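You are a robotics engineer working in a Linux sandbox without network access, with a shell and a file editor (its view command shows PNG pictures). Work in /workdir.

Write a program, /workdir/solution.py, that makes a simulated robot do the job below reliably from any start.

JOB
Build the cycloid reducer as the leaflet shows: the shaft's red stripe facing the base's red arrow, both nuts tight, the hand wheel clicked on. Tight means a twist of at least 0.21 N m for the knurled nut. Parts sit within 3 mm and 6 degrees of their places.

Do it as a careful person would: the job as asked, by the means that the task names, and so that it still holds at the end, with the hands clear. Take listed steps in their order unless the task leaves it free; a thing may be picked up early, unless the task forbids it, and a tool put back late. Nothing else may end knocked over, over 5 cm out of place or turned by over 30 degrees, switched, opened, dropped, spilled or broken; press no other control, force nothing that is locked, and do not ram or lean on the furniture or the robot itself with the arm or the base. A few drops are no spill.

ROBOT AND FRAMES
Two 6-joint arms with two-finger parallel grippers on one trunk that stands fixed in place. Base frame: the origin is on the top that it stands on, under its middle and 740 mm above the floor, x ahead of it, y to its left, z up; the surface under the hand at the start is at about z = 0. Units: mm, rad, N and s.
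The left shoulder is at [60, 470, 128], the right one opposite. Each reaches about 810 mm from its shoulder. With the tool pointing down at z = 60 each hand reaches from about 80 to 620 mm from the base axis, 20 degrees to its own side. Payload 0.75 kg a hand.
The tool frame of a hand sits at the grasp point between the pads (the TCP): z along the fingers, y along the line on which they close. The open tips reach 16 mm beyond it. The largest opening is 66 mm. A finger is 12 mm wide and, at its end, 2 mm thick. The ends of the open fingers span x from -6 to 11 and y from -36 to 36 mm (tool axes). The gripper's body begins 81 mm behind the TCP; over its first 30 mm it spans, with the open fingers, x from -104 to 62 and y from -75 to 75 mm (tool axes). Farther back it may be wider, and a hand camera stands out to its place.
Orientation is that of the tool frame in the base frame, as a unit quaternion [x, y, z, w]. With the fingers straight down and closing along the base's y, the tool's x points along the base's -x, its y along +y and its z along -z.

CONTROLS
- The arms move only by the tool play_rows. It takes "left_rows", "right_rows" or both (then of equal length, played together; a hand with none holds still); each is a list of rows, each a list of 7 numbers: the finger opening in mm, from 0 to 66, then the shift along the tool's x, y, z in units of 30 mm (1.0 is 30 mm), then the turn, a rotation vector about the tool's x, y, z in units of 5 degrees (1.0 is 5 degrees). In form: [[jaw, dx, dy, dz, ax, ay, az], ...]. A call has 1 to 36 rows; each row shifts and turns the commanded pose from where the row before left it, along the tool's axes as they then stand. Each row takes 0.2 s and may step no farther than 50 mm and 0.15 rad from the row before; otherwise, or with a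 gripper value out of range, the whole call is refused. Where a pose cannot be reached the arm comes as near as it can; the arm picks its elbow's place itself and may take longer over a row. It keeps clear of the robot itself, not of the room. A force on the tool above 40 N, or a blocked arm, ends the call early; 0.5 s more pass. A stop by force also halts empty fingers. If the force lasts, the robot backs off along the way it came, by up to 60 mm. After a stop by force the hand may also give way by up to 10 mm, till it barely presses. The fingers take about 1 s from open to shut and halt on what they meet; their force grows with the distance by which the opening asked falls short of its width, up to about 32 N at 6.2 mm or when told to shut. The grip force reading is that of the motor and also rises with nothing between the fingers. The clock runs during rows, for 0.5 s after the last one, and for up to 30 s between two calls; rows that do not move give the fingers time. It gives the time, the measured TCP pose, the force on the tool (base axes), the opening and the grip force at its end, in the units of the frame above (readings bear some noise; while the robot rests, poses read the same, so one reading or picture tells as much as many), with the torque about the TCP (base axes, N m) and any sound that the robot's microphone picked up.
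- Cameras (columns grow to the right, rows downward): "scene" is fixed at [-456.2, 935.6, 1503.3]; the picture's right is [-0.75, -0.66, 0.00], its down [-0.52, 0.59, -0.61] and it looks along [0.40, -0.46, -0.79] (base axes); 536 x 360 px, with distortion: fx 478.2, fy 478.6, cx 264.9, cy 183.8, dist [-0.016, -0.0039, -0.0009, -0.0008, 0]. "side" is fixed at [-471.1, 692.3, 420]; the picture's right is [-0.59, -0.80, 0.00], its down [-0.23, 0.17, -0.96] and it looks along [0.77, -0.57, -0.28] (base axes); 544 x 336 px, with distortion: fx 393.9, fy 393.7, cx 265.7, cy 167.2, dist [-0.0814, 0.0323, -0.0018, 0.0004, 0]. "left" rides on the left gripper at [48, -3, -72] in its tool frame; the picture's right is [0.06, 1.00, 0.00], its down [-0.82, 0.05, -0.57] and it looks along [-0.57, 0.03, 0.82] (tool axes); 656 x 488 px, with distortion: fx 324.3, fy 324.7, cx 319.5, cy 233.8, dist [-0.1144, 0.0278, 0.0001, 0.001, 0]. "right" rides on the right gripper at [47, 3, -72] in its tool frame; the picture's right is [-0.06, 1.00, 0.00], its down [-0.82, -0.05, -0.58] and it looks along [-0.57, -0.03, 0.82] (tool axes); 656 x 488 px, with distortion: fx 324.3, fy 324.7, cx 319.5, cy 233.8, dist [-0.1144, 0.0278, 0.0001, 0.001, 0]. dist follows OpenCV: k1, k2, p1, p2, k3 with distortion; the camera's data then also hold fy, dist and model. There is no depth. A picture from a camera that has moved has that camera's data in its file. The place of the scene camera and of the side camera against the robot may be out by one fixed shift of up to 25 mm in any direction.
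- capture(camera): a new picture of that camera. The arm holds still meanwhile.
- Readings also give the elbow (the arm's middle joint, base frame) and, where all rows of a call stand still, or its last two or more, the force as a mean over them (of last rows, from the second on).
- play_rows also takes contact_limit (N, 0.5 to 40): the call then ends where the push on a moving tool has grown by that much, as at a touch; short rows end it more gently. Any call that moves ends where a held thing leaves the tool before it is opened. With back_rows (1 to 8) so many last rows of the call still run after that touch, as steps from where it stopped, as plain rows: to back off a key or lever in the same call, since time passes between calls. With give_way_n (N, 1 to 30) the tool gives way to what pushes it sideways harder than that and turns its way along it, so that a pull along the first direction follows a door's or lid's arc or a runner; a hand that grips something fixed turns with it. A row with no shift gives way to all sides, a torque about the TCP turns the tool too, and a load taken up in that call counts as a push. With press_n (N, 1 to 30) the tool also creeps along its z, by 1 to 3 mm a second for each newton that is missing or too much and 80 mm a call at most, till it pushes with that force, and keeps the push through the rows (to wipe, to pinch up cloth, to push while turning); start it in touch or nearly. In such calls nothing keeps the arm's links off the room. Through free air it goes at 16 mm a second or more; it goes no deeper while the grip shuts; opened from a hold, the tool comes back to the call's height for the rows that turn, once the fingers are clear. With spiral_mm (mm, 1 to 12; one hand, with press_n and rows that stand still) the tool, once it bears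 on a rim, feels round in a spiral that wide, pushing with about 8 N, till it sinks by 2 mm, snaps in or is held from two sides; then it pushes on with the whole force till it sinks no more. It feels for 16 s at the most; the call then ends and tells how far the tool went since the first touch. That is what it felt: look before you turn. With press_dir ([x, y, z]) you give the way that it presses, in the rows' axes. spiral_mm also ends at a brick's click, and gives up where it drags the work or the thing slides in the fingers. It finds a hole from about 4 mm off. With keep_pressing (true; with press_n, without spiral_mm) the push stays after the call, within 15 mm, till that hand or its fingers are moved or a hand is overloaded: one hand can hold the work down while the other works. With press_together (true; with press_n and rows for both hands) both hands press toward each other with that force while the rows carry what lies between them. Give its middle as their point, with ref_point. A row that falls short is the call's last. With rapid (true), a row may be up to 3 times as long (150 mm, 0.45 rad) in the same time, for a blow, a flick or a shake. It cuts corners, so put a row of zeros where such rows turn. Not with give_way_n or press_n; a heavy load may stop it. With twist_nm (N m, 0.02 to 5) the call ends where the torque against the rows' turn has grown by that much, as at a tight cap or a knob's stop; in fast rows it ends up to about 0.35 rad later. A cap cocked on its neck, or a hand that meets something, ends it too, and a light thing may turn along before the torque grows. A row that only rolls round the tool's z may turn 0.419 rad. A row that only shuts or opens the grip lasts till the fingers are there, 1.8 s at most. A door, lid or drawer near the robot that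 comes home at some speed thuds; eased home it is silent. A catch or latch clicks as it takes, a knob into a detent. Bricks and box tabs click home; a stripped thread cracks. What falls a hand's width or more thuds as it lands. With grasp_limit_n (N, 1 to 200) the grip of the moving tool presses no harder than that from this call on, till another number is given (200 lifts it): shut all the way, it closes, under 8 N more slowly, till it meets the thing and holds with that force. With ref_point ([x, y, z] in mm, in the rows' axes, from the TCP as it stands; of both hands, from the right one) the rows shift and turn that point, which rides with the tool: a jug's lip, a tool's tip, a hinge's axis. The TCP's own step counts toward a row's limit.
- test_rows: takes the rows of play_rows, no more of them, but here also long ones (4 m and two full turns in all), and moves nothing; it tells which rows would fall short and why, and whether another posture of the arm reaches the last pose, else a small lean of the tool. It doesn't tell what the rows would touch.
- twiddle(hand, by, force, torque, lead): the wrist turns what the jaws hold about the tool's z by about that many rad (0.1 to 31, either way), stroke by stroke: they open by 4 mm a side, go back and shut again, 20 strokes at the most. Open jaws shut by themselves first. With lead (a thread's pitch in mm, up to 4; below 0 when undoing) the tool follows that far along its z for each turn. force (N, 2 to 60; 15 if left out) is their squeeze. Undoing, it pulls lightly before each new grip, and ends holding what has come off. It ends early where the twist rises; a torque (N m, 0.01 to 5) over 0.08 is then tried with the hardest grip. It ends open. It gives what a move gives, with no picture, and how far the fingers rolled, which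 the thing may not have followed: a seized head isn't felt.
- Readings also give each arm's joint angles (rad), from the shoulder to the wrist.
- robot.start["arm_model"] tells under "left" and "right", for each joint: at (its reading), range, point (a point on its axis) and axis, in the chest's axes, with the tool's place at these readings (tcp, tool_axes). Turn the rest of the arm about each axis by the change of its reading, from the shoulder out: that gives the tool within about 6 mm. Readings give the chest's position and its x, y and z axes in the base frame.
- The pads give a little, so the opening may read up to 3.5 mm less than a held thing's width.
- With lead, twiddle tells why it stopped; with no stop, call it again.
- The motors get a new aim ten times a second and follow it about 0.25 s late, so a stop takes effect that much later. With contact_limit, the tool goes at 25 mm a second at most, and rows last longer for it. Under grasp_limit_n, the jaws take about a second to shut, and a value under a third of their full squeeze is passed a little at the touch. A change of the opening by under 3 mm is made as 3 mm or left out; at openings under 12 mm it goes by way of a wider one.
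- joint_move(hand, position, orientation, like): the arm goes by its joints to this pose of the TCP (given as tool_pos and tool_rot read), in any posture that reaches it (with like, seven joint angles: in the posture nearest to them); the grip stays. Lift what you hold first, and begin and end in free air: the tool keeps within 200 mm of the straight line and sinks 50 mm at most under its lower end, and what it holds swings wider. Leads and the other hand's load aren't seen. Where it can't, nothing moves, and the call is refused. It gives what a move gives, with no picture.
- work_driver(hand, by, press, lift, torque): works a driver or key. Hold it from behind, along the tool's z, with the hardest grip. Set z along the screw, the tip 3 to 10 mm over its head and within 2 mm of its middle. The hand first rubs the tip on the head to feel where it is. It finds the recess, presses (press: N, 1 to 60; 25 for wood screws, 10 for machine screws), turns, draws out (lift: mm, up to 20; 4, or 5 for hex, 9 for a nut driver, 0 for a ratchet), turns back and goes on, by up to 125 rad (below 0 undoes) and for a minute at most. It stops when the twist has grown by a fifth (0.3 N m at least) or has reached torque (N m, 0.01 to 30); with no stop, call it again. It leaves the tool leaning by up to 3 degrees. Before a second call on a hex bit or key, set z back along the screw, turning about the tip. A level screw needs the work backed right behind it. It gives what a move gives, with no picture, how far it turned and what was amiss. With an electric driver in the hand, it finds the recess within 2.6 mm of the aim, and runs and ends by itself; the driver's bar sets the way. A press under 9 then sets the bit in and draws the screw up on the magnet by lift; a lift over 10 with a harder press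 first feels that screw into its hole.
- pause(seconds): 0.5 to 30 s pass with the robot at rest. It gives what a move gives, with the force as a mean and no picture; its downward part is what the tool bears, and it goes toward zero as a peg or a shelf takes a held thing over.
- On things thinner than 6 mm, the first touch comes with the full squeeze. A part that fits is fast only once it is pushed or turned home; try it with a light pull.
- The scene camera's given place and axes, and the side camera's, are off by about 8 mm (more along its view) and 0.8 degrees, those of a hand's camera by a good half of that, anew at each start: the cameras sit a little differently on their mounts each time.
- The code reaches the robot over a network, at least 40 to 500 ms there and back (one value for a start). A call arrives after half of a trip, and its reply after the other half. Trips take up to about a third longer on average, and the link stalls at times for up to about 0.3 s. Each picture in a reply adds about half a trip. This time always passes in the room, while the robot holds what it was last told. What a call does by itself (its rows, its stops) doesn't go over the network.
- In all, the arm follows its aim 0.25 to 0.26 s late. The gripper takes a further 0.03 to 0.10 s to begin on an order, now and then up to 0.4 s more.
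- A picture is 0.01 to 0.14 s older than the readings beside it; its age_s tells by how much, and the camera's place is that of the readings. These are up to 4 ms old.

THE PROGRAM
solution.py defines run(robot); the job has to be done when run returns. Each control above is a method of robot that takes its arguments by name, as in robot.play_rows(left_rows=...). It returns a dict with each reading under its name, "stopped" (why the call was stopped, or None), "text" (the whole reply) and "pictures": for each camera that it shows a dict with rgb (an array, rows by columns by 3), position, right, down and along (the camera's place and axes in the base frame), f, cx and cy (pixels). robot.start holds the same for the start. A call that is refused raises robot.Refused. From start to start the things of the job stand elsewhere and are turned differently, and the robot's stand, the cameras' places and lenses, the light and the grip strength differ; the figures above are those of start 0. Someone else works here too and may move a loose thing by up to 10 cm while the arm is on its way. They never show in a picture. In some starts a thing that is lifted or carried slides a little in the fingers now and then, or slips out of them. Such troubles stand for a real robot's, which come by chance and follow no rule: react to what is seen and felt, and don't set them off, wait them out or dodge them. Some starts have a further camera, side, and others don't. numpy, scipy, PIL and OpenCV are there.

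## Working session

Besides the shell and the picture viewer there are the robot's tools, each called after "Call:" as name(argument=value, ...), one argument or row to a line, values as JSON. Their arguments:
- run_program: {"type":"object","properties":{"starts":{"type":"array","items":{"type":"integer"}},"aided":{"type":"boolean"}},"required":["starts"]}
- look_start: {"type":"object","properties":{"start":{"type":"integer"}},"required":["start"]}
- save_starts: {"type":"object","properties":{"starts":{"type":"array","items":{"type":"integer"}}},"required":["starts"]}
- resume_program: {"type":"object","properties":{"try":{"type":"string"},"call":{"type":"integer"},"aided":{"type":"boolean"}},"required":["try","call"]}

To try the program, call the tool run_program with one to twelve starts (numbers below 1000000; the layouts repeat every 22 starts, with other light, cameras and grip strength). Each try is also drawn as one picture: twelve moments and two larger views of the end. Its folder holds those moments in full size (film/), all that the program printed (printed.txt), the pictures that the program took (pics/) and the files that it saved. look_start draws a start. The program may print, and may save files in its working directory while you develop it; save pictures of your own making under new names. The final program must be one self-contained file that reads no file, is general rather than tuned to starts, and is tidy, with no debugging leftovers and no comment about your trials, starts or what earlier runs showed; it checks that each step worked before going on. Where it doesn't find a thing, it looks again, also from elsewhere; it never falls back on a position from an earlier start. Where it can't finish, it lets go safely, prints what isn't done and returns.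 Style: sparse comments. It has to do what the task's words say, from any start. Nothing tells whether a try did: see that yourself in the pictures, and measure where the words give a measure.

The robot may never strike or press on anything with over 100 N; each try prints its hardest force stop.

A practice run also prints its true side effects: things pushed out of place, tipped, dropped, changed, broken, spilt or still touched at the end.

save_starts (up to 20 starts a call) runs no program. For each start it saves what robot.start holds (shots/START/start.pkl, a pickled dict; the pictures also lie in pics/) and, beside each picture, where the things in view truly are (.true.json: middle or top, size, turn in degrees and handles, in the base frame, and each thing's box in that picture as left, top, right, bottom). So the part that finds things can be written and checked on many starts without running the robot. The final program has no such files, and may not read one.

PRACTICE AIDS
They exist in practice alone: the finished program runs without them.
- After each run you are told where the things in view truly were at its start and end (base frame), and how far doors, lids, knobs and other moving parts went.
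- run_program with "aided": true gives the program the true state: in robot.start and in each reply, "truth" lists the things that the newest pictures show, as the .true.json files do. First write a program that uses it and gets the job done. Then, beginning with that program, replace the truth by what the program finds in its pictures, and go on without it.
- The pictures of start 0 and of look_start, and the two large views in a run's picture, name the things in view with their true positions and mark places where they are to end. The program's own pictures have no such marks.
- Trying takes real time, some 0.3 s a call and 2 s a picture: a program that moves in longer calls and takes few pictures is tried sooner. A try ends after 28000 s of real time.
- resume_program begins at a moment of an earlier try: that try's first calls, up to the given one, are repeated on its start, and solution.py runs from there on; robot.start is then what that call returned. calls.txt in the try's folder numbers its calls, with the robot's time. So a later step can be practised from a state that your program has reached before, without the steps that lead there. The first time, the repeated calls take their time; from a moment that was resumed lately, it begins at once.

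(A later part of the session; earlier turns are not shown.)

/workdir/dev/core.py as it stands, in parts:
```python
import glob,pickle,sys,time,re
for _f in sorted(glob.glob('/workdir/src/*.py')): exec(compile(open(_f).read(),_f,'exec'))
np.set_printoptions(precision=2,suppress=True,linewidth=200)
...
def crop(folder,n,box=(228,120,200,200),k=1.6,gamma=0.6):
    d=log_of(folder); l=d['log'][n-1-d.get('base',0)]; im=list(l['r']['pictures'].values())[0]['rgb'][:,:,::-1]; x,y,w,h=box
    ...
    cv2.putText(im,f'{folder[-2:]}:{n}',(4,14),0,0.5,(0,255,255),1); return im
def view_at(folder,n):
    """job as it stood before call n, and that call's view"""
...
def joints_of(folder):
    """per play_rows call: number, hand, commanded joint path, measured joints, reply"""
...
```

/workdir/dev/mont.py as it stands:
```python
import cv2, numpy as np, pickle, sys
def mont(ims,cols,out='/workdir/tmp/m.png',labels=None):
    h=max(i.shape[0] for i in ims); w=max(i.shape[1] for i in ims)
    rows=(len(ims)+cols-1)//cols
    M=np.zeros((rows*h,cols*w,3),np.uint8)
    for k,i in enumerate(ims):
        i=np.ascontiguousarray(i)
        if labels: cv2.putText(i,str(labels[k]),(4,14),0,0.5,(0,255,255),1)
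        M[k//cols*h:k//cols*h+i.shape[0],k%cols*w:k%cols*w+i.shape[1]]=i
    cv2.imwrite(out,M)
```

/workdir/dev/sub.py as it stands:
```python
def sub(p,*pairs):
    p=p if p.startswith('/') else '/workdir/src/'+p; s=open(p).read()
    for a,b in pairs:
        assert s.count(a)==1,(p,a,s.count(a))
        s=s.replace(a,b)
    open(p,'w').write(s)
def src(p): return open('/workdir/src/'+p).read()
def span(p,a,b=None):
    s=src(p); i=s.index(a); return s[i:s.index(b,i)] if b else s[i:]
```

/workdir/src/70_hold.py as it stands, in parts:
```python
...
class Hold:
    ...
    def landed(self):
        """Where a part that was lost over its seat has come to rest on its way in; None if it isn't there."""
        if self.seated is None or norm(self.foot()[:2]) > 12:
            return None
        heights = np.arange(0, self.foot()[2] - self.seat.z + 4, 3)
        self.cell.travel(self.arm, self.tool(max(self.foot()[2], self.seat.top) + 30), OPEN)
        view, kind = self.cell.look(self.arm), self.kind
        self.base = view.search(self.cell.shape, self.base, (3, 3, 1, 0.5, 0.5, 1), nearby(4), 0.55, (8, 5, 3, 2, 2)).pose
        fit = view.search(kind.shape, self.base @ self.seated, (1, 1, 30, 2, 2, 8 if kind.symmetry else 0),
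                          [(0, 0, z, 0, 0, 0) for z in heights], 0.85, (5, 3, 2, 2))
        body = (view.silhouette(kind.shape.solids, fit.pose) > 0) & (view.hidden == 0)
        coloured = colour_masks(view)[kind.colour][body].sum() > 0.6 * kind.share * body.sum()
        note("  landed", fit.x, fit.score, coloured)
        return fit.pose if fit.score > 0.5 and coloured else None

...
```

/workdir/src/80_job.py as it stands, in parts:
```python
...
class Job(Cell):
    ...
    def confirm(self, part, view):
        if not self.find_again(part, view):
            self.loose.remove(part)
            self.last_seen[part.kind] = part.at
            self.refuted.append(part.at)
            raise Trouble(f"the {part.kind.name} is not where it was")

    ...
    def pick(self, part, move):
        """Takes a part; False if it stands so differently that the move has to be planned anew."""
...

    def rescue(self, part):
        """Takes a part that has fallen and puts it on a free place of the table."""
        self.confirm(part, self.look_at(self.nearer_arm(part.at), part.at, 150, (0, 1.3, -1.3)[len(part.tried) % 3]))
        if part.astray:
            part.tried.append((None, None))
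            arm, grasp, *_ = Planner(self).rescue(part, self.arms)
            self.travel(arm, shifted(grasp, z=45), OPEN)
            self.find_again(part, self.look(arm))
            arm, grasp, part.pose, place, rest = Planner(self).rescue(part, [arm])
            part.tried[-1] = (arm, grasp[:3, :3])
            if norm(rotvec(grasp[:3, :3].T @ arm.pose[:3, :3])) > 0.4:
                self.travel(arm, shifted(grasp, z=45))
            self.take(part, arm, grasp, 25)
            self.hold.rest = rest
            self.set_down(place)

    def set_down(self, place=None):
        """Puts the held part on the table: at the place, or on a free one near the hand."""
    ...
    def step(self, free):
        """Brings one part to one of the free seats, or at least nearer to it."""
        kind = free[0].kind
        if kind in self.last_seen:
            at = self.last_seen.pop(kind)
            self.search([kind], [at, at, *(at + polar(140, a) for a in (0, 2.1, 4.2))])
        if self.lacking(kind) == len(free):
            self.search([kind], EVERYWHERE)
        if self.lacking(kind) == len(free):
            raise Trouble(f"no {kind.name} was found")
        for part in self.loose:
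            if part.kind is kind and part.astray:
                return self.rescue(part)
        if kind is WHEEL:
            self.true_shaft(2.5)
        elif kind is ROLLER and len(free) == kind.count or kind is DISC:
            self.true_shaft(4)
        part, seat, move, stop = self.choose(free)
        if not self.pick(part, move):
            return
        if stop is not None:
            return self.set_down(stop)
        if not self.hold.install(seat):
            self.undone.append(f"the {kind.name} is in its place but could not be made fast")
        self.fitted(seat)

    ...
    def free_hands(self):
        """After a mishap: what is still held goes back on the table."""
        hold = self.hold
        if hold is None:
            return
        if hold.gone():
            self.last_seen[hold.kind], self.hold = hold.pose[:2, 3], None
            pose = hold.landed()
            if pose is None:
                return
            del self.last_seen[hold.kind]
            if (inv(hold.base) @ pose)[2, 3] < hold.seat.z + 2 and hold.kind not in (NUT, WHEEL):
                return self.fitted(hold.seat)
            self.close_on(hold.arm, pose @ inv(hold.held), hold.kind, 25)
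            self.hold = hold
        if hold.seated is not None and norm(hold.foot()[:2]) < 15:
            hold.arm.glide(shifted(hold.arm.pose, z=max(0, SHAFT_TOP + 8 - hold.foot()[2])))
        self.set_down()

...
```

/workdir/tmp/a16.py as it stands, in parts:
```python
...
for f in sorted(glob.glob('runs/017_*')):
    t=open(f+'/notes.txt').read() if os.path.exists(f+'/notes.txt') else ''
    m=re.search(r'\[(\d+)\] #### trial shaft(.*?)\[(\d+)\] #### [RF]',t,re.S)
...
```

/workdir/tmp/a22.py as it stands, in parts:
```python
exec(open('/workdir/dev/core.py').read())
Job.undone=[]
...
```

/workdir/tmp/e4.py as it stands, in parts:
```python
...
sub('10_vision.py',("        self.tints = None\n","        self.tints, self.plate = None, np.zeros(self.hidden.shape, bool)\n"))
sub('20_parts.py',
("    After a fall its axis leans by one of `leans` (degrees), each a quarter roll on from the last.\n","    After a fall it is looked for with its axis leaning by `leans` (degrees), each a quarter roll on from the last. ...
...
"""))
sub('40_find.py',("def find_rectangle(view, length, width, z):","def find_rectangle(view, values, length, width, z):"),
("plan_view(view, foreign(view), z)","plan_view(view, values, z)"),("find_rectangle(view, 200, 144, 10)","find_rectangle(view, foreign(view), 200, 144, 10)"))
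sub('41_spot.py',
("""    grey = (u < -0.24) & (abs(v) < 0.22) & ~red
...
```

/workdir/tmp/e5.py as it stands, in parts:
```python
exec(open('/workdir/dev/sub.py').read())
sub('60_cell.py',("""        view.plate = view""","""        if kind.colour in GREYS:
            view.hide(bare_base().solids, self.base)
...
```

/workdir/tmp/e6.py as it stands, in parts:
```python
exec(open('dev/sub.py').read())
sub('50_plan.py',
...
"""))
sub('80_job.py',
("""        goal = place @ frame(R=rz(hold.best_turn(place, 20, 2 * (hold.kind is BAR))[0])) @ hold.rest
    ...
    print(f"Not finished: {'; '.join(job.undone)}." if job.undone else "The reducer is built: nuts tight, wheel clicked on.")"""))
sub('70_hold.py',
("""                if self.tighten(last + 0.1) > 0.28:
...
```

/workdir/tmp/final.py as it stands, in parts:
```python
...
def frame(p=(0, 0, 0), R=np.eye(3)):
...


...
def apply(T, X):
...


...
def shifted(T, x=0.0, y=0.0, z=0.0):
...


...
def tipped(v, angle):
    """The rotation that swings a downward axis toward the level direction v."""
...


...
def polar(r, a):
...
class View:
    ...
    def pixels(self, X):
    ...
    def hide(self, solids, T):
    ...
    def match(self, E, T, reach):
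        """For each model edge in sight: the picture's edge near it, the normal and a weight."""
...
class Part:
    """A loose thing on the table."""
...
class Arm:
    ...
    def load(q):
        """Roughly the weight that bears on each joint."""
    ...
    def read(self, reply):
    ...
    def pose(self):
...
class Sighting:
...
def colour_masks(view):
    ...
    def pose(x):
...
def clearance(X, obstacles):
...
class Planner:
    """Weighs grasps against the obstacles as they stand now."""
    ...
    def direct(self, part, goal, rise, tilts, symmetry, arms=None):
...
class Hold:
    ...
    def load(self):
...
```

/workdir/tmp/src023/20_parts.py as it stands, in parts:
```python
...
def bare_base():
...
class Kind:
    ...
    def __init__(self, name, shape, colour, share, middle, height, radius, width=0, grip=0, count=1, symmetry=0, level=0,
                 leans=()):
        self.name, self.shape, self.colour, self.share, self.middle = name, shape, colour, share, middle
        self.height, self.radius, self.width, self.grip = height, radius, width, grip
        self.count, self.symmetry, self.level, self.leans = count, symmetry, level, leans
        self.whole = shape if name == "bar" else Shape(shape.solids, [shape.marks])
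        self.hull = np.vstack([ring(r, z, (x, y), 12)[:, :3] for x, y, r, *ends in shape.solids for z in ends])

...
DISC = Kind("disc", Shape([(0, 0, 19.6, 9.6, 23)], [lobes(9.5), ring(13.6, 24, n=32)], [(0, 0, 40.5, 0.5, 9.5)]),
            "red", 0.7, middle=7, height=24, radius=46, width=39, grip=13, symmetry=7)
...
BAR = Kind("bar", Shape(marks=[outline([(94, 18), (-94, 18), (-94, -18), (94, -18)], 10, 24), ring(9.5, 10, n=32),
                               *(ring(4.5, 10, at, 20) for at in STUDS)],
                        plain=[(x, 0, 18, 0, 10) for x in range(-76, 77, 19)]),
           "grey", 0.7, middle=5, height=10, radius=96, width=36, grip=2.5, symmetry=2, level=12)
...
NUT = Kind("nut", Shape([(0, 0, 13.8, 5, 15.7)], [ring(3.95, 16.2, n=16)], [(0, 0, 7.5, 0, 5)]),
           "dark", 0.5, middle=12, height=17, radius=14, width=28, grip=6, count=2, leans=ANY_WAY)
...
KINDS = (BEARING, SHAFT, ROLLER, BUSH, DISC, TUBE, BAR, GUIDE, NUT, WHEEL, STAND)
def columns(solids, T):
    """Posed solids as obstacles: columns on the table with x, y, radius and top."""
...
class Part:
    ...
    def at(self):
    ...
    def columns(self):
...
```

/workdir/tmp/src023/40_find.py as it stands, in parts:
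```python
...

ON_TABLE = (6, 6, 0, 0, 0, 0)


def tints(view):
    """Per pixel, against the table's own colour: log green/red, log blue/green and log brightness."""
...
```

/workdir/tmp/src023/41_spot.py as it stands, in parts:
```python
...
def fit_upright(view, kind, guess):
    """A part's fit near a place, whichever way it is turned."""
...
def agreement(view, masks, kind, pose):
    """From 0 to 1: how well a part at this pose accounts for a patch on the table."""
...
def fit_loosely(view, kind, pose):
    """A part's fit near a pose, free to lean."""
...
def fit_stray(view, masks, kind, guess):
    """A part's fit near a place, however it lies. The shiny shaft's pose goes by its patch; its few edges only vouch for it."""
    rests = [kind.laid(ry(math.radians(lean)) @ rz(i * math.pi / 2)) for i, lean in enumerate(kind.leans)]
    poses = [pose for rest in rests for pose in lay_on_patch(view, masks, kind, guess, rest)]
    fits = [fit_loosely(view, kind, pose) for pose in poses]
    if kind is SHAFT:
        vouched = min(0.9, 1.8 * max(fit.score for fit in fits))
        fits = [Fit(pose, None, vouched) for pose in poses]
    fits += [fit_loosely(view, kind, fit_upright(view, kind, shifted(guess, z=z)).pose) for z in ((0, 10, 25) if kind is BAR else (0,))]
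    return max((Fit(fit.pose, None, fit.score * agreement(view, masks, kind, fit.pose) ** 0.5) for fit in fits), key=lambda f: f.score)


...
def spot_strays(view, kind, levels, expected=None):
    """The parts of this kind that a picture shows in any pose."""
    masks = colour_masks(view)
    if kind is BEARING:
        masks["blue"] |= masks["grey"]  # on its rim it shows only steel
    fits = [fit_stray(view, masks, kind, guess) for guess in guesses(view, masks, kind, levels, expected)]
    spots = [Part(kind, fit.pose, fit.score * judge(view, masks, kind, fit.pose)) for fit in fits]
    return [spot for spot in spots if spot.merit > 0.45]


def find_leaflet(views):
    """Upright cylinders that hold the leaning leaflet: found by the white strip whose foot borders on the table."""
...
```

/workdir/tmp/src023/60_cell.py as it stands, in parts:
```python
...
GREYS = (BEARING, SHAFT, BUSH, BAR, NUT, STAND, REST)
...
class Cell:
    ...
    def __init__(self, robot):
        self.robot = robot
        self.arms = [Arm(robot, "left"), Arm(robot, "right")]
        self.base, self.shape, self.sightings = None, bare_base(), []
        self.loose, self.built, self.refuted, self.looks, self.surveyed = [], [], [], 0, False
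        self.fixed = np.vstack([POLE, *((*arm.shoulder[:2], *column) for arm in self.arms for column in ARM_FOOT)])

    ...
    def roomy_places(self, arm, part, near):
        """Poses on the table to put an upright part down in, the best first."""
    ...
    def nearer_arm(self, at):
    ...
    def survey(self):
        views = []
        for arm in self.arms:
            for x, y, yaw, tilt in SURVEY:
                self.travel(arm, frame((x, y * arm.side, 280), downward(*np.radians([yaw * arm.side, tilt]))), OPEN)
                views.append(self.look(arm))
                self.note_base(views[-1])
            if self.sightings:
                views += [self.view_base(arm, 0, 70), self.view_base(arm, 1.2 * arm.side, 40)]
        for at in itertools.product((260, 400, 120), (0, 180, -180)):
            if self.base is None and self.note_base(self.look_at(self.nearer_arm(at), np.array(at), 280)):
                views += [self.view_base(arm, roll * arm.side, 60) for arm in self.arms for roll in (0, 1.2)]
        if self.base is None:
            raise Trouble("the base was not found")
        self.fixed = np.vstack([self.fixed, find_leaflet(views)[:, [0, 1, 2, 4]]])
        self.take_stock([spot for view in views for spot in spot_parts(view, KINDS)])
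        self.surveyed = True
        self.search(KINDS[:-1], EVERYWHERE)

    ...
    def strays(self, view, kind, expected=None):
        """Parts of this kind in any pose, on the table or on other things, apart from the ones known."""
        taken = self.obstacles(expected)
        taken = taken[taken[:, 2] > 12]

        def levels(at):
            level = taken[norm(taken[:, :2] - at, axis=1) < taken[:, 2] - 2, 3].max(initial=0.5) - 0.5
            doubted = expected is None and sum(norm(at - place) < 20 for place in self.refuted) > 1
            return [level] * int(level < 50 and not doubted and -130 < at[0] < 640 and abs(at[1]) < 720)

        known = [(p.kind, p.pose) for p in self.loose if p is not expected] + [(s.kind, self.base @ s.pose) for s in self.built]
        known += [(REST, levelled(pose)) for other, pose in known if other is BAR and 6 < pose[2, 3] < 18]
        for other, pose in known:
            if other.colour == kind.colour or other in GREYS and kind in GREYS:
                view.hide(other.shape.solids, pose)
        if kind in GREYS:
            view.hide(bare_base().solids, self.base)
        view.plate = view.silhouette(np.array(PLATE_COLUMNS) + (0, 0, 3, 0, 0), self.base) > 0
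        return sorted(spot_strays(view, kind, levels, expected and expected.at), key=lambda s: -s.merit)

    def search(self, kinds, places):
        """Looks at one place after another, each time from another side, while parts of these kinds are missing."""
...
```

View /workdir/tmp/v.png

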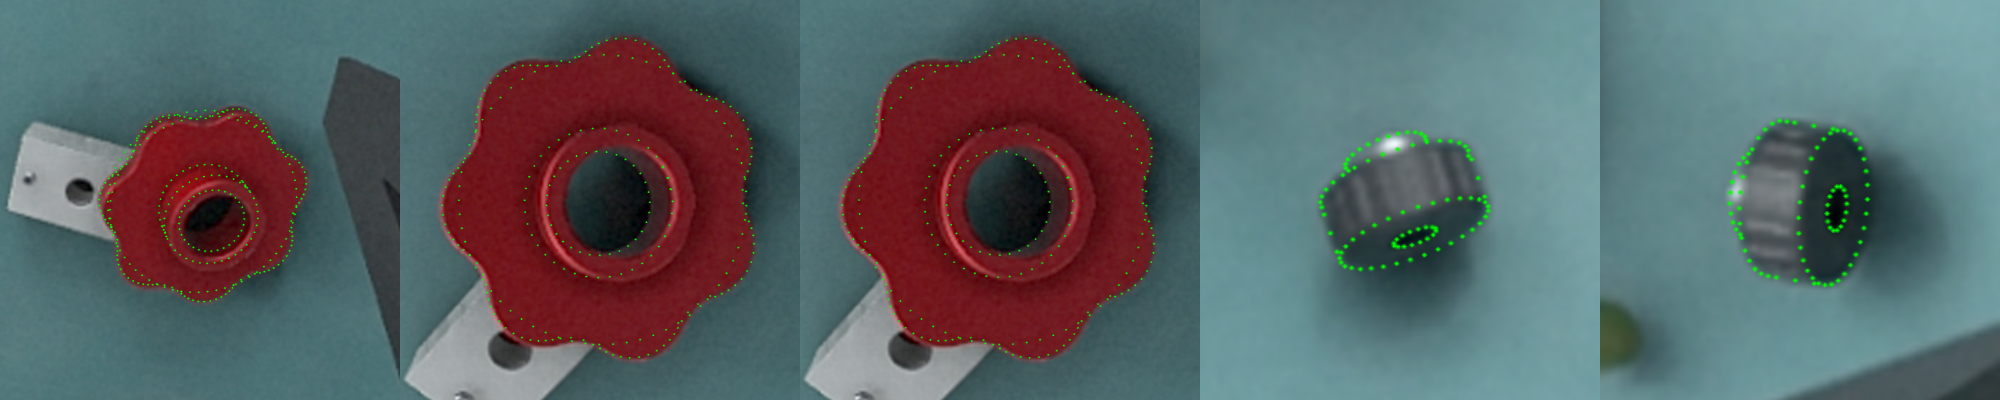

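```bash
cd /workdir; cp -r src tmp/src024; cat > tmp/e7.py <<'EOF'
exec(open('dev/sub.py').read())
sub('20_parts.py',('self.whole = shape if name == "bar" else','self.whole = shape if name in ("bar", "disc") else'))
sub('40_find.py',("ON_TABLE = (6, 6, 0, 0, 0, 0)\n\n\n",""))
sub('41_spot.py',
("""    fits += [fit_loosely(view, kind, fit_upright(view, kind, shifted(guess, z=z)).pose) for z in ((0, 10, 25) if kind is BAR else (0,))]
    return max((Fit(fit.pose, None, fit.score * agreement(view, masks, kind, fit.pose) ** 0.5) for fit in fits), key=lambda f: f.score)
""","""    for z in (0,) if kind.leans else (0, 10, 25):
        fits.append(fit_loosely(view, kind, fit_upright(view, kind, shifted(guess, z=z)).pose))
        fits.append(fit_loosely(view, kind, fits[-1].pose))
    fits = [Fit(fit.pose, None, fit.score * agreement(view, masks, kind, fit.pose) ** 0.5) for fit in fits]
    return max(fits, key=lambda f: f.score)
"""),
("""        masks["blue"] |= masks["grey"]  # on its rim it shows only steel
""","""        masks["blue"] |= masks["grey"]  # on its rim it shows only steel
    if kind is NUT:
        masks["dark"] |= masks["table"] & ~view.plate & (tints(view)[..., 2] < -1.1)  # its faces mirror the table
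        masks["table"] &= ~masks["dark"]
"""))
sub('60_cell.py',
("""        self.fixed = np.vstack([self.fixed, find_leaflet(views)[:, [0, 1, 2, 4]]])
""","""        self.leaflet = find_leaflet(views)
        self.fixed = np.vstack([self.fixed, self.leaflet[:, [0, 1, 2, 4]]])
"""),
("self.base, self.shape, self.sightings = None, bare_base(), []","self.base, self.shape, self.sightings, self.leaflet = None, bare_base(), [], None"),
("""        if kind in GREYS:
            view.hide(bare_base().solids, self.base)
""","""        if kind in GREYS:
            view.hide(bare_base().solids, self.base)
        view.hide(self.leaflet, frame())
"""))
sub('70_hold.py',("return fit.pose if fit.score > 0.5 and coloured else None","return fit.pose if fit.score > 0.5 and fit.x[2] > -3 and coloured else None"))
sub('80_job.py',
("""            self.last_seen[part.kind] = part.at
""","""            self.last_seen[part.kind] = self.last_seen.get(part.kind, part.at) if part.astray else part.at
"""),
("at = self.last_seen.pop(kind)","at = self.last_seen[kind]"),
("            del self.last_seen[hold.kind]\n",""),
('''    def rescue(self, part):
        """Takes a part that has fallen and puts it on a free place of the table."""
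''','''    def make_room(self, stray):
        """Moves a part that stands close by a fallen one out of the way; False if there is none to move."""
        gaps = {part: clearance(apply(stray.pose, stray.kind.hull), part.columns())
                for part in self.loose if part.kind.width and not part.astray}
        for part in sorted(gaps, key=gaps.get):
            if gaps[part] < 25:
                arm = self.nearer_arm(part.at)
                place = self.roomy_places(arm, part, part.at)[0]
                move = Planner(self).direct(part, place, 20, TILTS, 2 * (part.kind is BAR), [arm])
                if move.cost < NEVER:
                    if self.pick(part, move):
                        self.set_down(place)
                    return True
        return False

    def rescue(self, part):
        """Takes a part that has fallen and puts it on a free place of the table."""
        if part.tried and part.tried[-1][0] is None and self.make_room(part):
            return
'''))
EOF
python tmp/e7.py
cat > tmp/a23.py <<'EOF'
"""stray search on recorded views: old against new"""
import sys,glob,re
which=sys.argv[1]
code=open('/workdir/dev/core.py').read().replace('/workdir/src/',which+'/'); exec(code)
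for f in sorted(glob.glob('runs/024_start*'))[int(sys.argv[2])::1]:
    kind=None; L=open(f+'/notes.txt').read().split('\n'); k=0; dropped=False
    for l in L:
        m=re.search(r'#### trial (\w+)',l)
        if m: kind=[x for x in KINDS if x.name==m[1]][0]; k=0; dropped=False
        if 'DROP at' in l: dropped=True
        m=re.match(r'\[(\d+)\] (stray\?|pick|TROUBLE the \w+ is not where)',l)
        if m and dropped and kind in(NUT,DISC) and k<3:
            k+=1; n=int(m[1])
            j,v=view_at(f,n); j.leaflet=np.c_[j.fixed[13:,:3],np.zeros(len(j.fixed)-13),j.fixed[13:,3]]
            e=[p for p in j.loose if p.kind is kind and p.astray]; e=e[0] if e and not m[2].startswith('stray') else None
            print(f[-7:],n,kind.name,m[2][:6],[(*s.at.round().astype(int).tolist(),round(s.lean),round(float(s.merit),2)) for s in j.strays(v,kind,e)][:3],flush=True)
EOF
(python tmp/a23.py /workdir/tmp/src024 0 > tmp/o1.txt 2>&1 &); python tmp/a23.py /workdir/src 0 > tmp/o2.txt 2>&1; sleep 5; paste -d'|' <(cut -c1-100 tmp/o1.txt) <(cut -d'[' -f2- tmp/o2.txt| cut -c1-80)
```

```text
start44 49 nut pick [(191, -90, 2, 0.67)]|(191, -90, 2, 0.69)]
start44 111 disc pick [(319, 490, 1, 0.48)]|(319, 490, 1, 0.66)]
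start49 113 nut pick []|(317, -559, 90, 0.47)]
start49 115 nut pick [(318, -559, 91, 0.73), (318, -559, 91, 0.73)]|(318, -559, 91, 0.72), (318, -559, 91, 0.72)]
start49 117 nut pick [(318, -560, 91, 0.57), (318, -560, 91, 0.56)]|(318, -560, 91, 0.61), (318, -560, 91, 0.61)]
start52 108 nut pick [(332, -185, 25, 0.54)]|(334, -185, 174, 0.64)]
start52 110 nut pick [(334, -186, 1, 0.93), (334, -186, 1, 0.93)]|(334, -186, 1, 0.95), (334, -186, 1, 0.95)]
start52 112 nut pick []|]
start57 57 nut pick [(190, -90, 1, 0.7)]|(190, -90, 1, 0.73)]
start61 57 disc pick [(315, 180, 0, 0.5)]|(315, 180, 0, 0.69)]
start65 161 nut pick [(240, -279, 6, 0.66)]|(240, -279, 6, 0.69)]
start89 72 disc stray? [(343, 113, 15, 0.46)]|(342, 114, 19, 0.63)]
start89 74 disc TROUBL []|(341, 113, 14, 0.46)]
start89 76 disc stray? []|(343, 114, 8, 0.51)]
start90 144 disc pick [(271, 336, 0, 0.5)]|(271, 336, 0, 0.68)]
start94 98 nut stray? [(534, -220, 129, 0.67), (198, -382, 87, 0.58)]|(199, -382, 88, 0.56)]
start94 100 nut TROUBL []|]
start94 102 nut stray? []|]
start95 158 nut pick [(384, -530, 1, 0.82)]|(384, -530, 1, 0.85)]
start96 64 nut pick [(386, -131, 1, 0.73)]|(386, -131, 1, 0.75)]
start96 125 disc pick [(217, 360, 0, 0.54)]|(217, 360, 0, 0.73)]
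start99 90 disc pick [(520, 309, 0, 0.54)]|(520, 309, 0, 0.71)]
```

```bash
cd /workdir; cat > tmp/a24.py <<'EOF'
exec(open('/workdir/dev/core.py').read())
ims=[]
for n in (98,124,126):
    j,v=view_at('runs/024_start94',n); m=colour_masks(v); t=tints(v)
    c=v.pixels(np.array([[197,-383,13.]]))[0].round().astype(int); s=np.s_[c[1]-32:c[1]+32,c[0]-32:c[0]+32]
    a=(255*(v.rgb[s][:,:,::-1]/255.)**.7).astype(np.uint8); b=np.dstack([m['dark'][s],m['table'][s],m['grey'][s]]).astype(np.uint8)*200
    L=np.dstack([np.clip((t[s][...,2]+1.5)*128,0,255).astype(np.uint8)//32*32]*3)
    ims.append(cv2.resize(np.hstack([a,b,L]),None,fx=3,fy=3,interpolation=cv2.INTER_NEAREST))
    print(t[s][32,20:46:2,2].round(1),t[s][20:52:2,32,2].round(1))
cv2.imwrite('tmp/v.png',np.hstack(ims))
for n in (72,74,76):
    j,v=view_at('runs/024_start89',n); up=fit_upright(v,DISC,frame((343,113,10))).pose
    R=[]
    for a in np.radians(range(0,360,60)):
        P=up@frame(R=tipped(polar(1,a),0.35)); f=fit_loosely(v,DISC,P); f=fit_loosely(v,DISC,f.pose); p=Part(DISC,f.pose); R.append((round(f.score,2),round(p.lean),*p.at.round(),round(f.pose[2,3])))
    print(n,np.array(sorted(R)[::-1][:3]).tolist())
EOF
python tmp/a24.py
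```

```text
[-1.1 -1.1 -0.8 -1.  -0.9 -0.7 -0.7 -0.7 -0.9 -1.2 -1.3 -1.3 -1.3] [-0.2 -0.4 -0.6 -0.6 -0.6 -0.6 -0.7 -1.1 -1.5 -2.3 -1.6 -1.5 -1.3 -1.1 -1.  -0.9]
[-0.4 -0.5 -0.4 -0.4 -0.4 -0.9 -1.6 -1.7 -2.7 -2.4 -1.9 -1.8 -1.4] [-1.  -1.3 -1.2 -1.4 -1.5 -1.5 -1.6 -1.6 -1.6 -1.6 -1.6 -1.5 -1.4 -0.7 -0.2 -0.2]
[-1.1 -0.7 -0.9 -1.  -1.1 -1.2 -1.4 -1.5 -1.5 -1.5 -1.5 -1.5 -1.5] [-0.5 -0.5 -0.5 -0.5 -0.5 -0.7 -1.4 -1.5 -1.6 -2.6 -3.  -2.  -1.7 -1.7 -1.7 -1.4]
72 [[0.78, 19.0, 343.0, 114.0, 11.0], [0.78, 19.0, 342.0, 114.0, 12.0], [0.78, 19.0, 342.0, 114.0, 12.0]]
74 [[0.85, 20.0, 341.0, 115.0, 13.0], [0.84, 20.0, 341.0, 115.0, 13.0], [0.56, 16.0, 341.0, 113.0, 9.0]]
76 [[0.84, 20.0, 343.0, 115.0, 12.0], [0.84, 20.0, 343.0, 115.0, 12.0], [0.83, 20.0, 343.0, 115.0, 12.0]]
```

View /workdir/tmp/v.png

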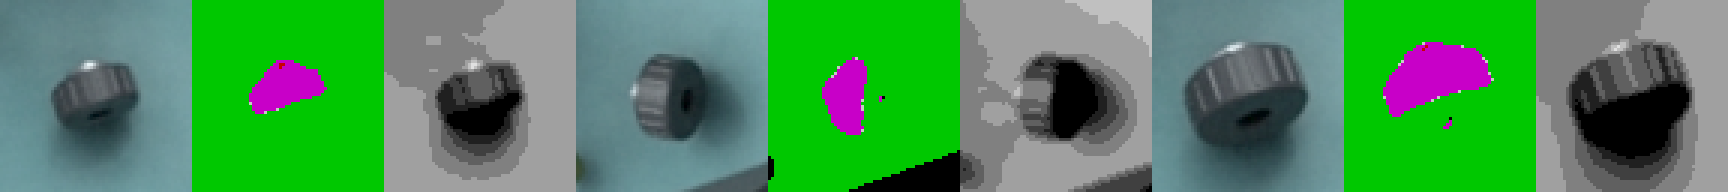

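```bash
cd /workdir; cat > tmp/e8.py <<'EOF'
exec(open('dev/sub.py').read())
sub('41_spot.py',
("""    for z in (0,) if kind.leans else (0, 10, 25):
        fits.append(fit_loosely(view, kind, fit_upright(view, kind, shifted(guess, z=z)).pose))
        fits.append(fit_loosely(view, kind, fits[-1].pose))
""","""    poses = [fit_upright(view, kind, shifted(guess, z=z)).pose for z in ((0,) if kind.leans else (0, 10, 25))]
    if not kind.leans:
        poses += [poses[1] @ frame(R=tipped(polar(1, a), 16 / kind.radius)) for a in YAWS[::4]]
    fits += [fit_loosely(view, kind, fit_loosely(view, kind, pose).pose) for pose in poses]
"""),
("""        masks["dark"] |= masks["table"] & ~view.plate & (tints(view)[..., 2] < -1.1)  # its faces mirror the table
        masks["table"] &= ~masks["dark"]
""","""        masks["table"] &= view.plate | (tints(view)[..., 2] > -1.2)  # its faces mirror the table, darkly
"""))
EOF
python tmp/e8.py; sed -i 's/kind in(NUT,DISC)/kind in(NUT,DISC,BAR)/' tmp/a23.py;  sed -i "s/if m and dropped and kind in(NUT,DISC,BAR) and k<3:/if m and dropped and kind in(NUT,DISC,BAR) and (k<3 or kind is NUT and k<20):/" tmp/a23.py
(python tmp/a23.py /workdir/tmp/src024 0 > tmp/o1.txt 2>&1 &); python tmp/a23.py /workdir/src 0 > tmp/o2.txt 2>&1; sleep 5; paste -d'|' <(cut -c1-100 tmp/o1.txt) <(cut -d'[' -f2- tmp/o2.txt| cut -c1-80) | grep -v '\[\]|\]'
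```

```text
start44 49 nut pick [(191, -90, 2, 0.67)]|(191, -90, 2, 0.71)]
start44 111 disc pick [(319, 490, 1, 0.48)]|(319, 490, 1, 0.66)]
start49 113 nut pick []|(317, -559, 90, 0.46)]
start49 115 nut pick [(318, -559, 91, 0.73), (318, -559, 91, 0.73)]|(318, -559, 91, 0.73), (318, -559, 91, 0.72)]
start49 117 nut pick [(318, -560, 91, 0.57), (318, -560, 91, 0.56)]|(318, -560, 91, 0.61), (318, -560, 91, 0.59)]
start52 108 nut pick [(332, -185, 25, 0.54)]|(332, -185, 25, 0.6)]
start52 110 nut pick [(334, -186, 1, 0.93), (334, -186, 1, 0.93)]|(334, -186, 1, 0.94), (334, -186, 1, 0.94)]
start57 57 nut pick [(190, -90, 1, 0.7)]|(190, -90, 1, 0.74)]
start61 57 disc pick [(315, 180, 0, 0.5)]|(315, 180, 0, 0.69)]
start65 161 nut pick [(240, -279, 6, 0.66)]|(240, -279, 6, 0.69)]
start89 72 disc stray? [(343, 113, 15, 0.46)]|(342, 114, 19, 0.63)]
start89 74 disc TROUBL []|(341, 115, 20, 0.73)]
start89 76 disc stray? []|(343, 115, 20, 0.68)]
start90 144 disc pick [(271, 336, 0, 0.5)]|(271, 336, 0, 0.68)]
start94 98 nut stray? [(534, -220, 129, 0.67), (198, -382, 87, 0.58)]|(194, -387, 75, 0.62)]
start94 110 nut stray? [(357, -118, 106, 0.48), (313, -9, 106, 0.47)]|(200, -382, 88, 0.85), (357, -118, 106, 0.48), (313, -9, 106, 0.47)]
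start94 116 nut stray? []|(197, -385, 159, 0.55)]
start94 124 nut stray? [(198, -383, 92, 0.58)]|(196, -385, 89, 0.55)]
start94 126 nut TROUBL []|(198, -382, 89, 0.84)]
|(384, -530, 1, 0.83)]
|(386, -131, 1, 0.75)]
|(217, 360, 0, 0.73)]
|(520, 309, 0, 0.71)]
```

```bash
cd /workdir; awk "/#### trial wheel/{f=1} f{print}" runs/024_start89/notes.txt | grep -v "settle\|== state" | cut -c1-230 | awk '!(/stray\?/ && $0 ~ last) {print} {last=$3" "$4}' 2>/dev/null | head -50;  awk "/#### trial wheel/{f=1} f{print}" runs/024_start89/notes.txt | grep -v "settle\|== state\|stray? guide" | cut -c1-230 | head -50
```

```text
[129] #### trial wheel
[132] pick wheel right off [-0.59 -1.15] merit 0.87 lean 0.0 z 1.27
[132]   move [90. 20.] 7.87
[136]   miss [ 0.03 -1.62 -0.29  0.2  -0.03  0.08] gap 36.0 force 33.5
[138] DROP at [307.89 -46.53 132.69] row 13
[138] TROUBLE dropped
[140] stray? wheel [317.52 -36.28] 0.61 lean 90.77
[142] pick wheel right off [0.87 0.94] merit 0.65 lean 90.1 z 19.08
[142] rescue 2.6 90.1 [318.39 -35.34]
[144] pick wheel right off [-1.13 -0.15] merit 0.55 lean 91.62 z 19.41
[144] rescue 4.3 91.62 [317.27 -35.5 ]
[150]   miss [ 0.23 -0.75 -0.31  0.21 -0.19 -0.29] gap 36.5 force 33.1
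[151] STOP time_s: 415.2 | left_force: [-0.9, -0.7, -0.7] | left_wrist_torque: [0.01, 0.01, -0.02] | right_force: [1.1, -0.8, 6.8] | right_wrist_torque: [-0.28, -0.21, -0.05] | right hand out of reach, approached as far as the arm
[151] TROUBLE the right arm was stopped on its way: out of reach
[153] STOP time_s: 418.6 | left_force: [-0.6, 0.4, 0.2] | left_wrist_torque: [-0.01, 0.0, 0.01] | right_force: [0.0, 0.6, 6.6] | right_wrist_torque: [-0.28, -0.19, -0.07] | right hand out of reach, approached as far as the arm can
[153] TROUBLE the right arm was stopped on its way: out of reach
[155] STOP time_s: 422.2 | left_force: [0.6, 0.6, -0.3] | left_wrist_torque: [-0.01, -0.03, -0.02] | right_force: [0.9, -1.7, 8.3] | right_wrist_torque: [-0.32, -0.18, -0.11] | right hand out of reach, approached as far as the arm
[155] TROUBLE the right arm was stopped on its way: out of reach
[155] #### FAILED wheel
[158] #### trial roller
[160] pick roller right off [-0.62  1.08] merit 0.9 lean 0.0 z -0.5
[160]   move [30.  0.] 3.2
[163]   miss [-0.43  0.25  0.62  0.06  0.2  -0.26] gap 12.8 force 32.8
[165] DROP at [ 307.97 -174.33   84.38] row 13
[165] TROUBLE dropped
[167]   landed [ 0.91  0.73 -3.06  1.24 -0.38  0.  ] 0.43 False
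[129] #### trial wheel
[132] pick wheel right off [-0.59 -1.15] merit 0.87 lean 0.0 z 1.27
[132]   move [90. 20.] 7.87
[136]   miss [ 0.03 -1.62 -0.29  0.2  -0.03  0.08] gap 36.0 force 33.5
[138] DROP at [307.89 -46.53 132.69] row 13
[138] TROUBLE dropped
[140] stray? wheel [317.52 -36.28] 0.61 lean 90.77
[142] pick wheel right off [0.87 0.94] merit 0.65 lean 90.1 z 19.08
[142] rescue 2.6 90.1 [318.39 -35.34]
[144] pick wheel right off [-1.13 -0.15] merit 0.55 lean 91.62 z 19.41
[144] rescue 4.3 91.62 [317.27 -35.5 ]
[150]   miss [ 0.23 -0.75 -0.31  0.21 -0.19 -0.29] gap 36.5 force 33.1
[151] STOP time_s: 415.2 | left_force: [-0.9, -0.7, -0.7] | left_wrist_torque: [0.01, 0.01, -0.02] | right_force: [1.1, -0.8, 6.8] | right_wrist_torque: [-0.28, -0.21, -0.05] | right hand out of reach, approached as far as the arm
[151] TROUBLE the right arm was stopped on its way: out of reach
[153] STOP time_s: 418.6 | left_force: [-0.6, 0.4, 0.2] | left_wrist_torque: [-0.01, 0.0, 0.01] | right_force: [0.0, 0.6, 6.6] | right_wrist_torque: [-0.28, -0.19, -0.07] | right hand out of reach, approached as far as the arm can
[153] TROUBLE the right arm was stopped on its way: out of reach
[155] STOP time_s: 422.2 | left_force: [0.6, 0.6, -0.3] | left_wrist_torque: [-0.01, -0.03, -0.02] | right_force: [0.9, -1.7, 8.3] | right_wrist_torque: [-0.32, -0.18, -0.11] | right hand out of reach, approached as far as the arm
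[155] TROUBLE the right arm was stopped on its way: out of reach
[155] #### FAILED wheel
[158] #### trial roller
[160] pick roller right off [-0.62  1.08] merit 0.9 lean 0.0 z -0.5
[160]   move [30.  0.] 3.2
[163]   miss [-0.43  0.25  0.62  0.06  0.2  -0.26] gap 12.8 force 32.8
[165] DROP at [ 307.97 -174.33   84.38] row 13
[165] TROUBLE dropped
[167]   landed [ 0.91  0.73 -3.06  1.24 -0.38  0.  ] 0.43 False
[169] stray? roller [ 285.73 -184.  ] 0.7 lean 91.79
[171] pick roller right off [-0.29  0.81] merit 0.73 lean 99.54 z 21.41
[171] rescue 1000.0 99.54 [ 285.44 -183.19]
[171] TROUBLE the roller can't be taken where it lies
[173] pick roller right off [-0.52  1.32] merit 0.65 lean 103.36 z 22.22
[173] rescue 21.6 103.36 [ 284.92 -181.86]
[175] pick roller right off [-0.    0.52] merit 0.68 lean 106.62 z 23.32
[175] rescue 15.7 106.62 [ 284.92 -181.34]
[179]   miss [ 0.03 -4.09 -0.12  0.21  0.1  -0.31] gap 20.9 force 33.0
[181] TROUBLE the roller was missed
[184] pick roller right off [3.32 0.05] merit 0.62 lean 100.99 z 21.29
[184] rescue 166.8 100.99 [ 285.4  -183.86]
[186] pick roller right off [1.02 1.98] merit 0.67 lean 83.4 z 18.44
[186] rescue 22.7 83.4 [ 286.42 -181.88]
[195]   miss [-1.4   5.71 -0.26 -0.82 -0.27 -0.5 ] gap 20.9 force 33.0
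[197] TROUBLE the roller was missed
[200] pick roller right off [3.13 1.84] merit 0.74 lean 79.75 z 22.33
[200] rescue 19.2 79.75 [ 286.55 -182.65]
[202] pick roller right off [-3.92 -3.51] merit 0.7 lean 102.48 z 21.69
[202] rescue 23.2 102.48 [ 282.63 -186.16]
[208]   miss [ 0.63  2.25 -0.12 -0.42  0.27  1.62] gap 24.6 force 33.1
[210] TROUBLE the roller was missed
[210] #### FAILED roller
```

```bash
cd /workdir; cat > tmp/a25.py <<'EOF'
exec(open('/workdir/dev/core.py').read())
f='runs/024_start89'
for c in joints_of(f):
    if c['n'] in(151,153,155):
        print(c['n'],c['q0'],'->',c['q']); print(c['P'][::2]); print([l for l in c['r']['text'].split('\n') if 'reach' in l])
ims=[crop(f,n,(178,60,300,300),1.4,0.7) for n in (171,175,186,202)]
cv2.imwrite('tmp/v.png',np.hstack(ims))
EOF
python tmp/a25.py; grep -n "range" shots/0/pics/*.json | head -0; python -c "
import pickle;s=pickle.load(open('shots/0/start.pkl','rb'));print(s['arm_model']['right']['range'])"
```

```text
151 [0.79 0.89 1.12 0.68 1.3  1.19] -> [ 1.66  0.75  1.46 -0.64  1.66  2.5 ]
[[ 0.79  0.82  1.08  0.67  1.34  1.22]
 [ 0.79  0.78  1.04  0.66  1.4   1.27]
 [ 0.79  0.76  1.02  0.66  1.44  1.29]
 [ 0.86  0.74  1.01  0.53  1.51  1.41]
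 [ 0.96  0.72  1.05  0.35  1.6   1.56]
 [ 1.07  0.69  1.08  0.17  1.66  1.7 ]
 [ 1.19  0.67  1.15 -0.01  1.69  1.82]
 [ 1.3   0.64  1.24 -0.19  1.7   1.96]
 [ 1.4   0.61  1.35 -0.37  1.68  2.11]
 [ 1.5   0.58  1.48 -0.56  1.65  2.28]
 [ 1.57  0.57  1.58 -0.69  1.63  2.42]
 [ 1.62  0.65  1.49 -0.67  1.68  2.44]
 [ 1.66  0.73  1.45 -0.64  1.69  2.47]
 [ 1.66  0.79  1.46 -0.64  1.63  2.52]
 [ 1.66  0.79  1.46 -0.64  1.63  2.52]]
["right hand out of reach, approached as far as the arm can: row 27 (row 27: the arm would meet the robot's body; short by 17.0 mm and 0.0 rad)"]
153 [ 1.66  0.75  1.46 -0.64  1.66  2.5 ] -> [ 1.65  0.77  1.46 -0.64  1.64  2.51]
[[ 1.66  0.68  1.43 -0.64  1.7   2.47]
 [ 1.66  0.65  1.42 -0.65  1.73  2.44]
 [ 1.65  0.7   1.41 -0.65  1.73  2.44]
 [ 1.65  0.73  1.45 -0.64  1.69  2.47]
 [ 1.65  0.79  1.46 -0.64  1.63  2.52]
 [ 1.65  0.79  1.46 -0.64  1.63  2.52]]
["right hand out of reach, approached as far as the arm can: row 9 (row 9: the arm would meet the robot's body; short by 8.0 mm and 0.0 rad)"]
155 [ 1.65  0.77  1.47 -0.63  1.64  2.51] -> [ 1.66  0.75  1.45 -0.64  1.67  2.5 ]
[[ 1.66  0.7   1.44 -0.64  1.67  2.48]
 [ 1.66  0.65  1.42 -0.65  1.73  2.44]
 [ 1.66  0.69  1.41 -0.65  1.73  2.44]
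 [ 1.66  0.7   1.41 -0.65  1.74  2.44]
 [ 1.66  0.76  1.45 -0.64  1.66  2.5 ]
 [ 1.66  0.8   1.46 -0.63  1.63  2.53]
 [ 1.66  0.78  1.45 -0.64  1.64  2.52]]
["right hand out of reach, approached as far as the arm can: row 10 (row 10: the arm would meet the robot's body; short by 17.0 mm and 0.0 rad)"]
[[-3.05433, 3.05433], [-1.81514, 1.22173], [0.0, 0.0], [0.03491, 3.10669], [-3.05433, 3.05433], [-1.8326, 2.19911], [-3.05433, 3.05433]]
```

View /workdir/tmp/v.png

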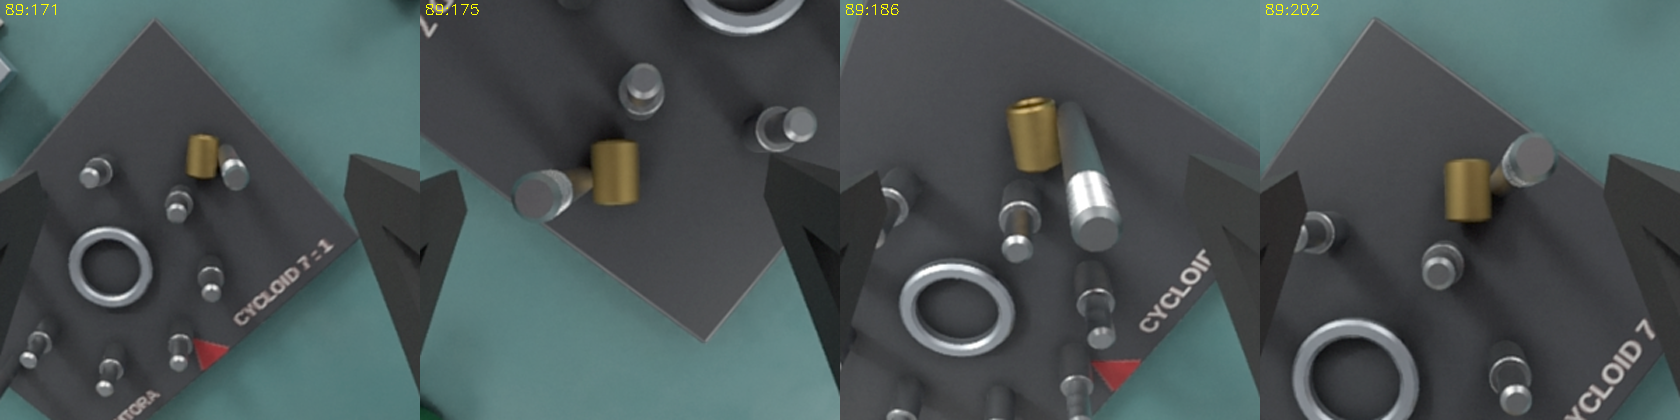

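```bash
cd /workdir; grep -l "left the\|slipped out\|no longer\|leaves" runs/0{13,14,15,16,18,19,20,21,22,23}*/notes.txt 2>/dev/null; for f in $(ls -d runs/0{13,14,15,16,18,19,20,21,22,23}*); do [ -f $f/notes.txt ] && grep -H "STOP\|slipped" $f/notes.txt | sed 's/time_s.*wrist_torque[^|]*|//' | cut -c1-200; done | head -40; python - <<'EOF'
exec(open('/workdir/dev/core.py').read())
s=pickle.load(open('shots/0/start.pkl','rb')); m=s['arm_model']['right']; p=np.array(m['point']); print(norm(np.diff([p[1],p[3],p[5],m['tcp']],axis=0),axis=1))
EOF
```

```text
runs/013_start65/notes.txt
runs/016_start106/notes.txt
runs/016_start90/notes.txt
runs/016_start99/notes.txt
runs/018_start152/notes.txt
runs/023_start152/notes.txt
runs/013_start65/notes.txt:[80] STOP  left joints allow a turn about the tool's z of: [3.665, -2.269] | stopped in row 5 (left hand): the held thing left the tool; the commanded pose is now the measur
runs/013_start65/notes.txt:[408] STOP  right joints allow a turn about the tool's z of: [5.411, -0.524] | stopped in row 5 (right hand): the held thing left the tool; the commanded pose is now the mea
runs/013_start65/notes.txt:[451] STOP  right joints allow a turn about the tool's z of: [4.189, -1.92] | stopped in row 5 (right hand): the held thing left the tool; the commanded pose is now the meas
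runs/016_start106/notes.txt:[54] STOP  left joints allow a turn about the tool's z of: [1.745, -4.363] | stopped in row 15 (left hand): the held thing left the tool; the commanded pose is now the meas
runs/016_start89/notes.txt:[18] STOP  left joints allow a turn about the tool's z of: [4.189, -1.745] | stops so far: 1, the hardest at 40 N | stopped in row 3 (left hand): the force on the tool passe
runs/016_start89/notes.txt:[20] STOP  left joints allow a turn about the tool's z of: [4.189, -1.745] | stops so far: 2, the hardest at 40 N | stopped in row 3 (left hand): the force on the tool passe
runs/016_start90/notes.txt:[465] TROUBLE the nut slipped out of the fingers
runs/016_start95/notes.txt:[196] STOP  right hand out of reach, approached as far as the arm can: row 21 (row 21: the arm would meet the robot's body; short by 17.0 mm and 0.017 rad) | right joints al
runs/016_start99/notes.txt:[33] STOP  right joints allow a turn about the tool's z of: [1.745, -4.189] | stops so far: 1, the hardest at 40 N | stopped in row 3 (right hand): the force on the tool pas
runs/016_start99/notes.txt:[35] STOP  right joints allow a turn about the tool's z of: [1.745, -4.189] | stops so far: 2, the hardest at 40 N | stopped in row 3 (right hand): the force on the tool pas
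runs/016_start99/notes.txt:[510] TROUBLE the nut slipped out of the fingers
runs/018_start141/notes.txt:[204] STOP  right hand out of reach, approached as far as the arm can: row 25 (row 25: the arm would meet the robot's body; short by 9.0 mm and 0.0 rad) | right joints allo
runs/018_start141/notes.txt:[206] STOP  right hand out of reach, approached as far as the arm can: row 14 (row 14: the arm would meet the robot's body; short by 15.0 mm and 0.0 rad) | right joints all
runs/018_start141/notes.txt:[208] STOP  right hand out of reach, approached as far as the arm can: row 15 (row 15: the arm would meet the robot's body; short by 16.0 mm and 0.0 rad) | right joints all
runs/018_start141/notes.txt:[210] STOP  right hand out of reach, approached as far as the arm can: row 15 (row 15: the arm would meet the robot's body; short by 13.0 mm and 0.0 rad) | right joints all
runs/018_start149/notes.txt:[192] STOP  right hand out of reach, approached as far as the arm can: row 16 (row 16: the arm would meet the robot's body; short by 7.0 mm and 0.0 rad) | right joints allo
runs/018_start149/notes.txt:[194] STOP  right hand out of reach, approached as far as the arm can: row 3 (row 3: the arm would meet the robot's body; short by 6.0 mm and 0.07 rad) | right joints allow
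runs/018_start152/notes.txt:[42] STOP  right joints allow a turn about the tool's z of: [2.967, -2.967] | stopped in row 6 (right hand): the held thing left the tool; the commanded pose is now the mea
runs/021_start152/notes.txt:[269] STOP  right hand out of reach, approached as far as the arm can: row 7 (row 7: the arm would meet the robot's body; short by 6.0 mm and 0.0 rad) | right joints allow 
runs/021_start152/notes.txt:[271] STOP  right hand out of reach, approached as far as the arm can: row 15 (row 15: the arm would meet the robot's body; short by 15.0 mm and 0.0 rad) | right joints all
runs/021_start152/notes.txt:[273] STOP  right hand out of reach, approached as far as the arm can: row 19 (row 19: the arm would meet the robot's body; short by 16.0 mm and 0.0 rad) | right joints all
runs/021_start152/notes.txt:[275] STOP  right hand out of reach, approached as far as the arm can: row 17 (row 17: the arm would meet the robot's body; short by 16.0 mm and 0.0 rad) | right joints all
runs/021_start152/notes.txt:[277] STOP  right hand out of reach, approached as far as the arm can: row 24 (row 24: the arm would meet the robot's body; short by 14.0 mm and 0.0 rad) | right joints all
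runs/021_start152/notes.txt:[279] STOP  right hand out of reach, approached as far as the arm can: row 26 (row 26: the arm would meet the robot's body; short by 5.0 mm and 0.0 rad) | right joints allo
runs/023_start152/notes.txt:[332] STOP  left joints allow a turn about the tool's z of: [2.443, -3.491] | stopped in row 8 (left hand): the held thing left the tool; the commanded pose is now the meas
runs/023_start152/notes.txt:[425] STOP  right joints allow a turn about the tool's z of: [3.491, -2.443] | stopped in row 15 (right hand): the held thing left the tool; the commanded pose is now the m
[305.91 299.95 199.72]
```

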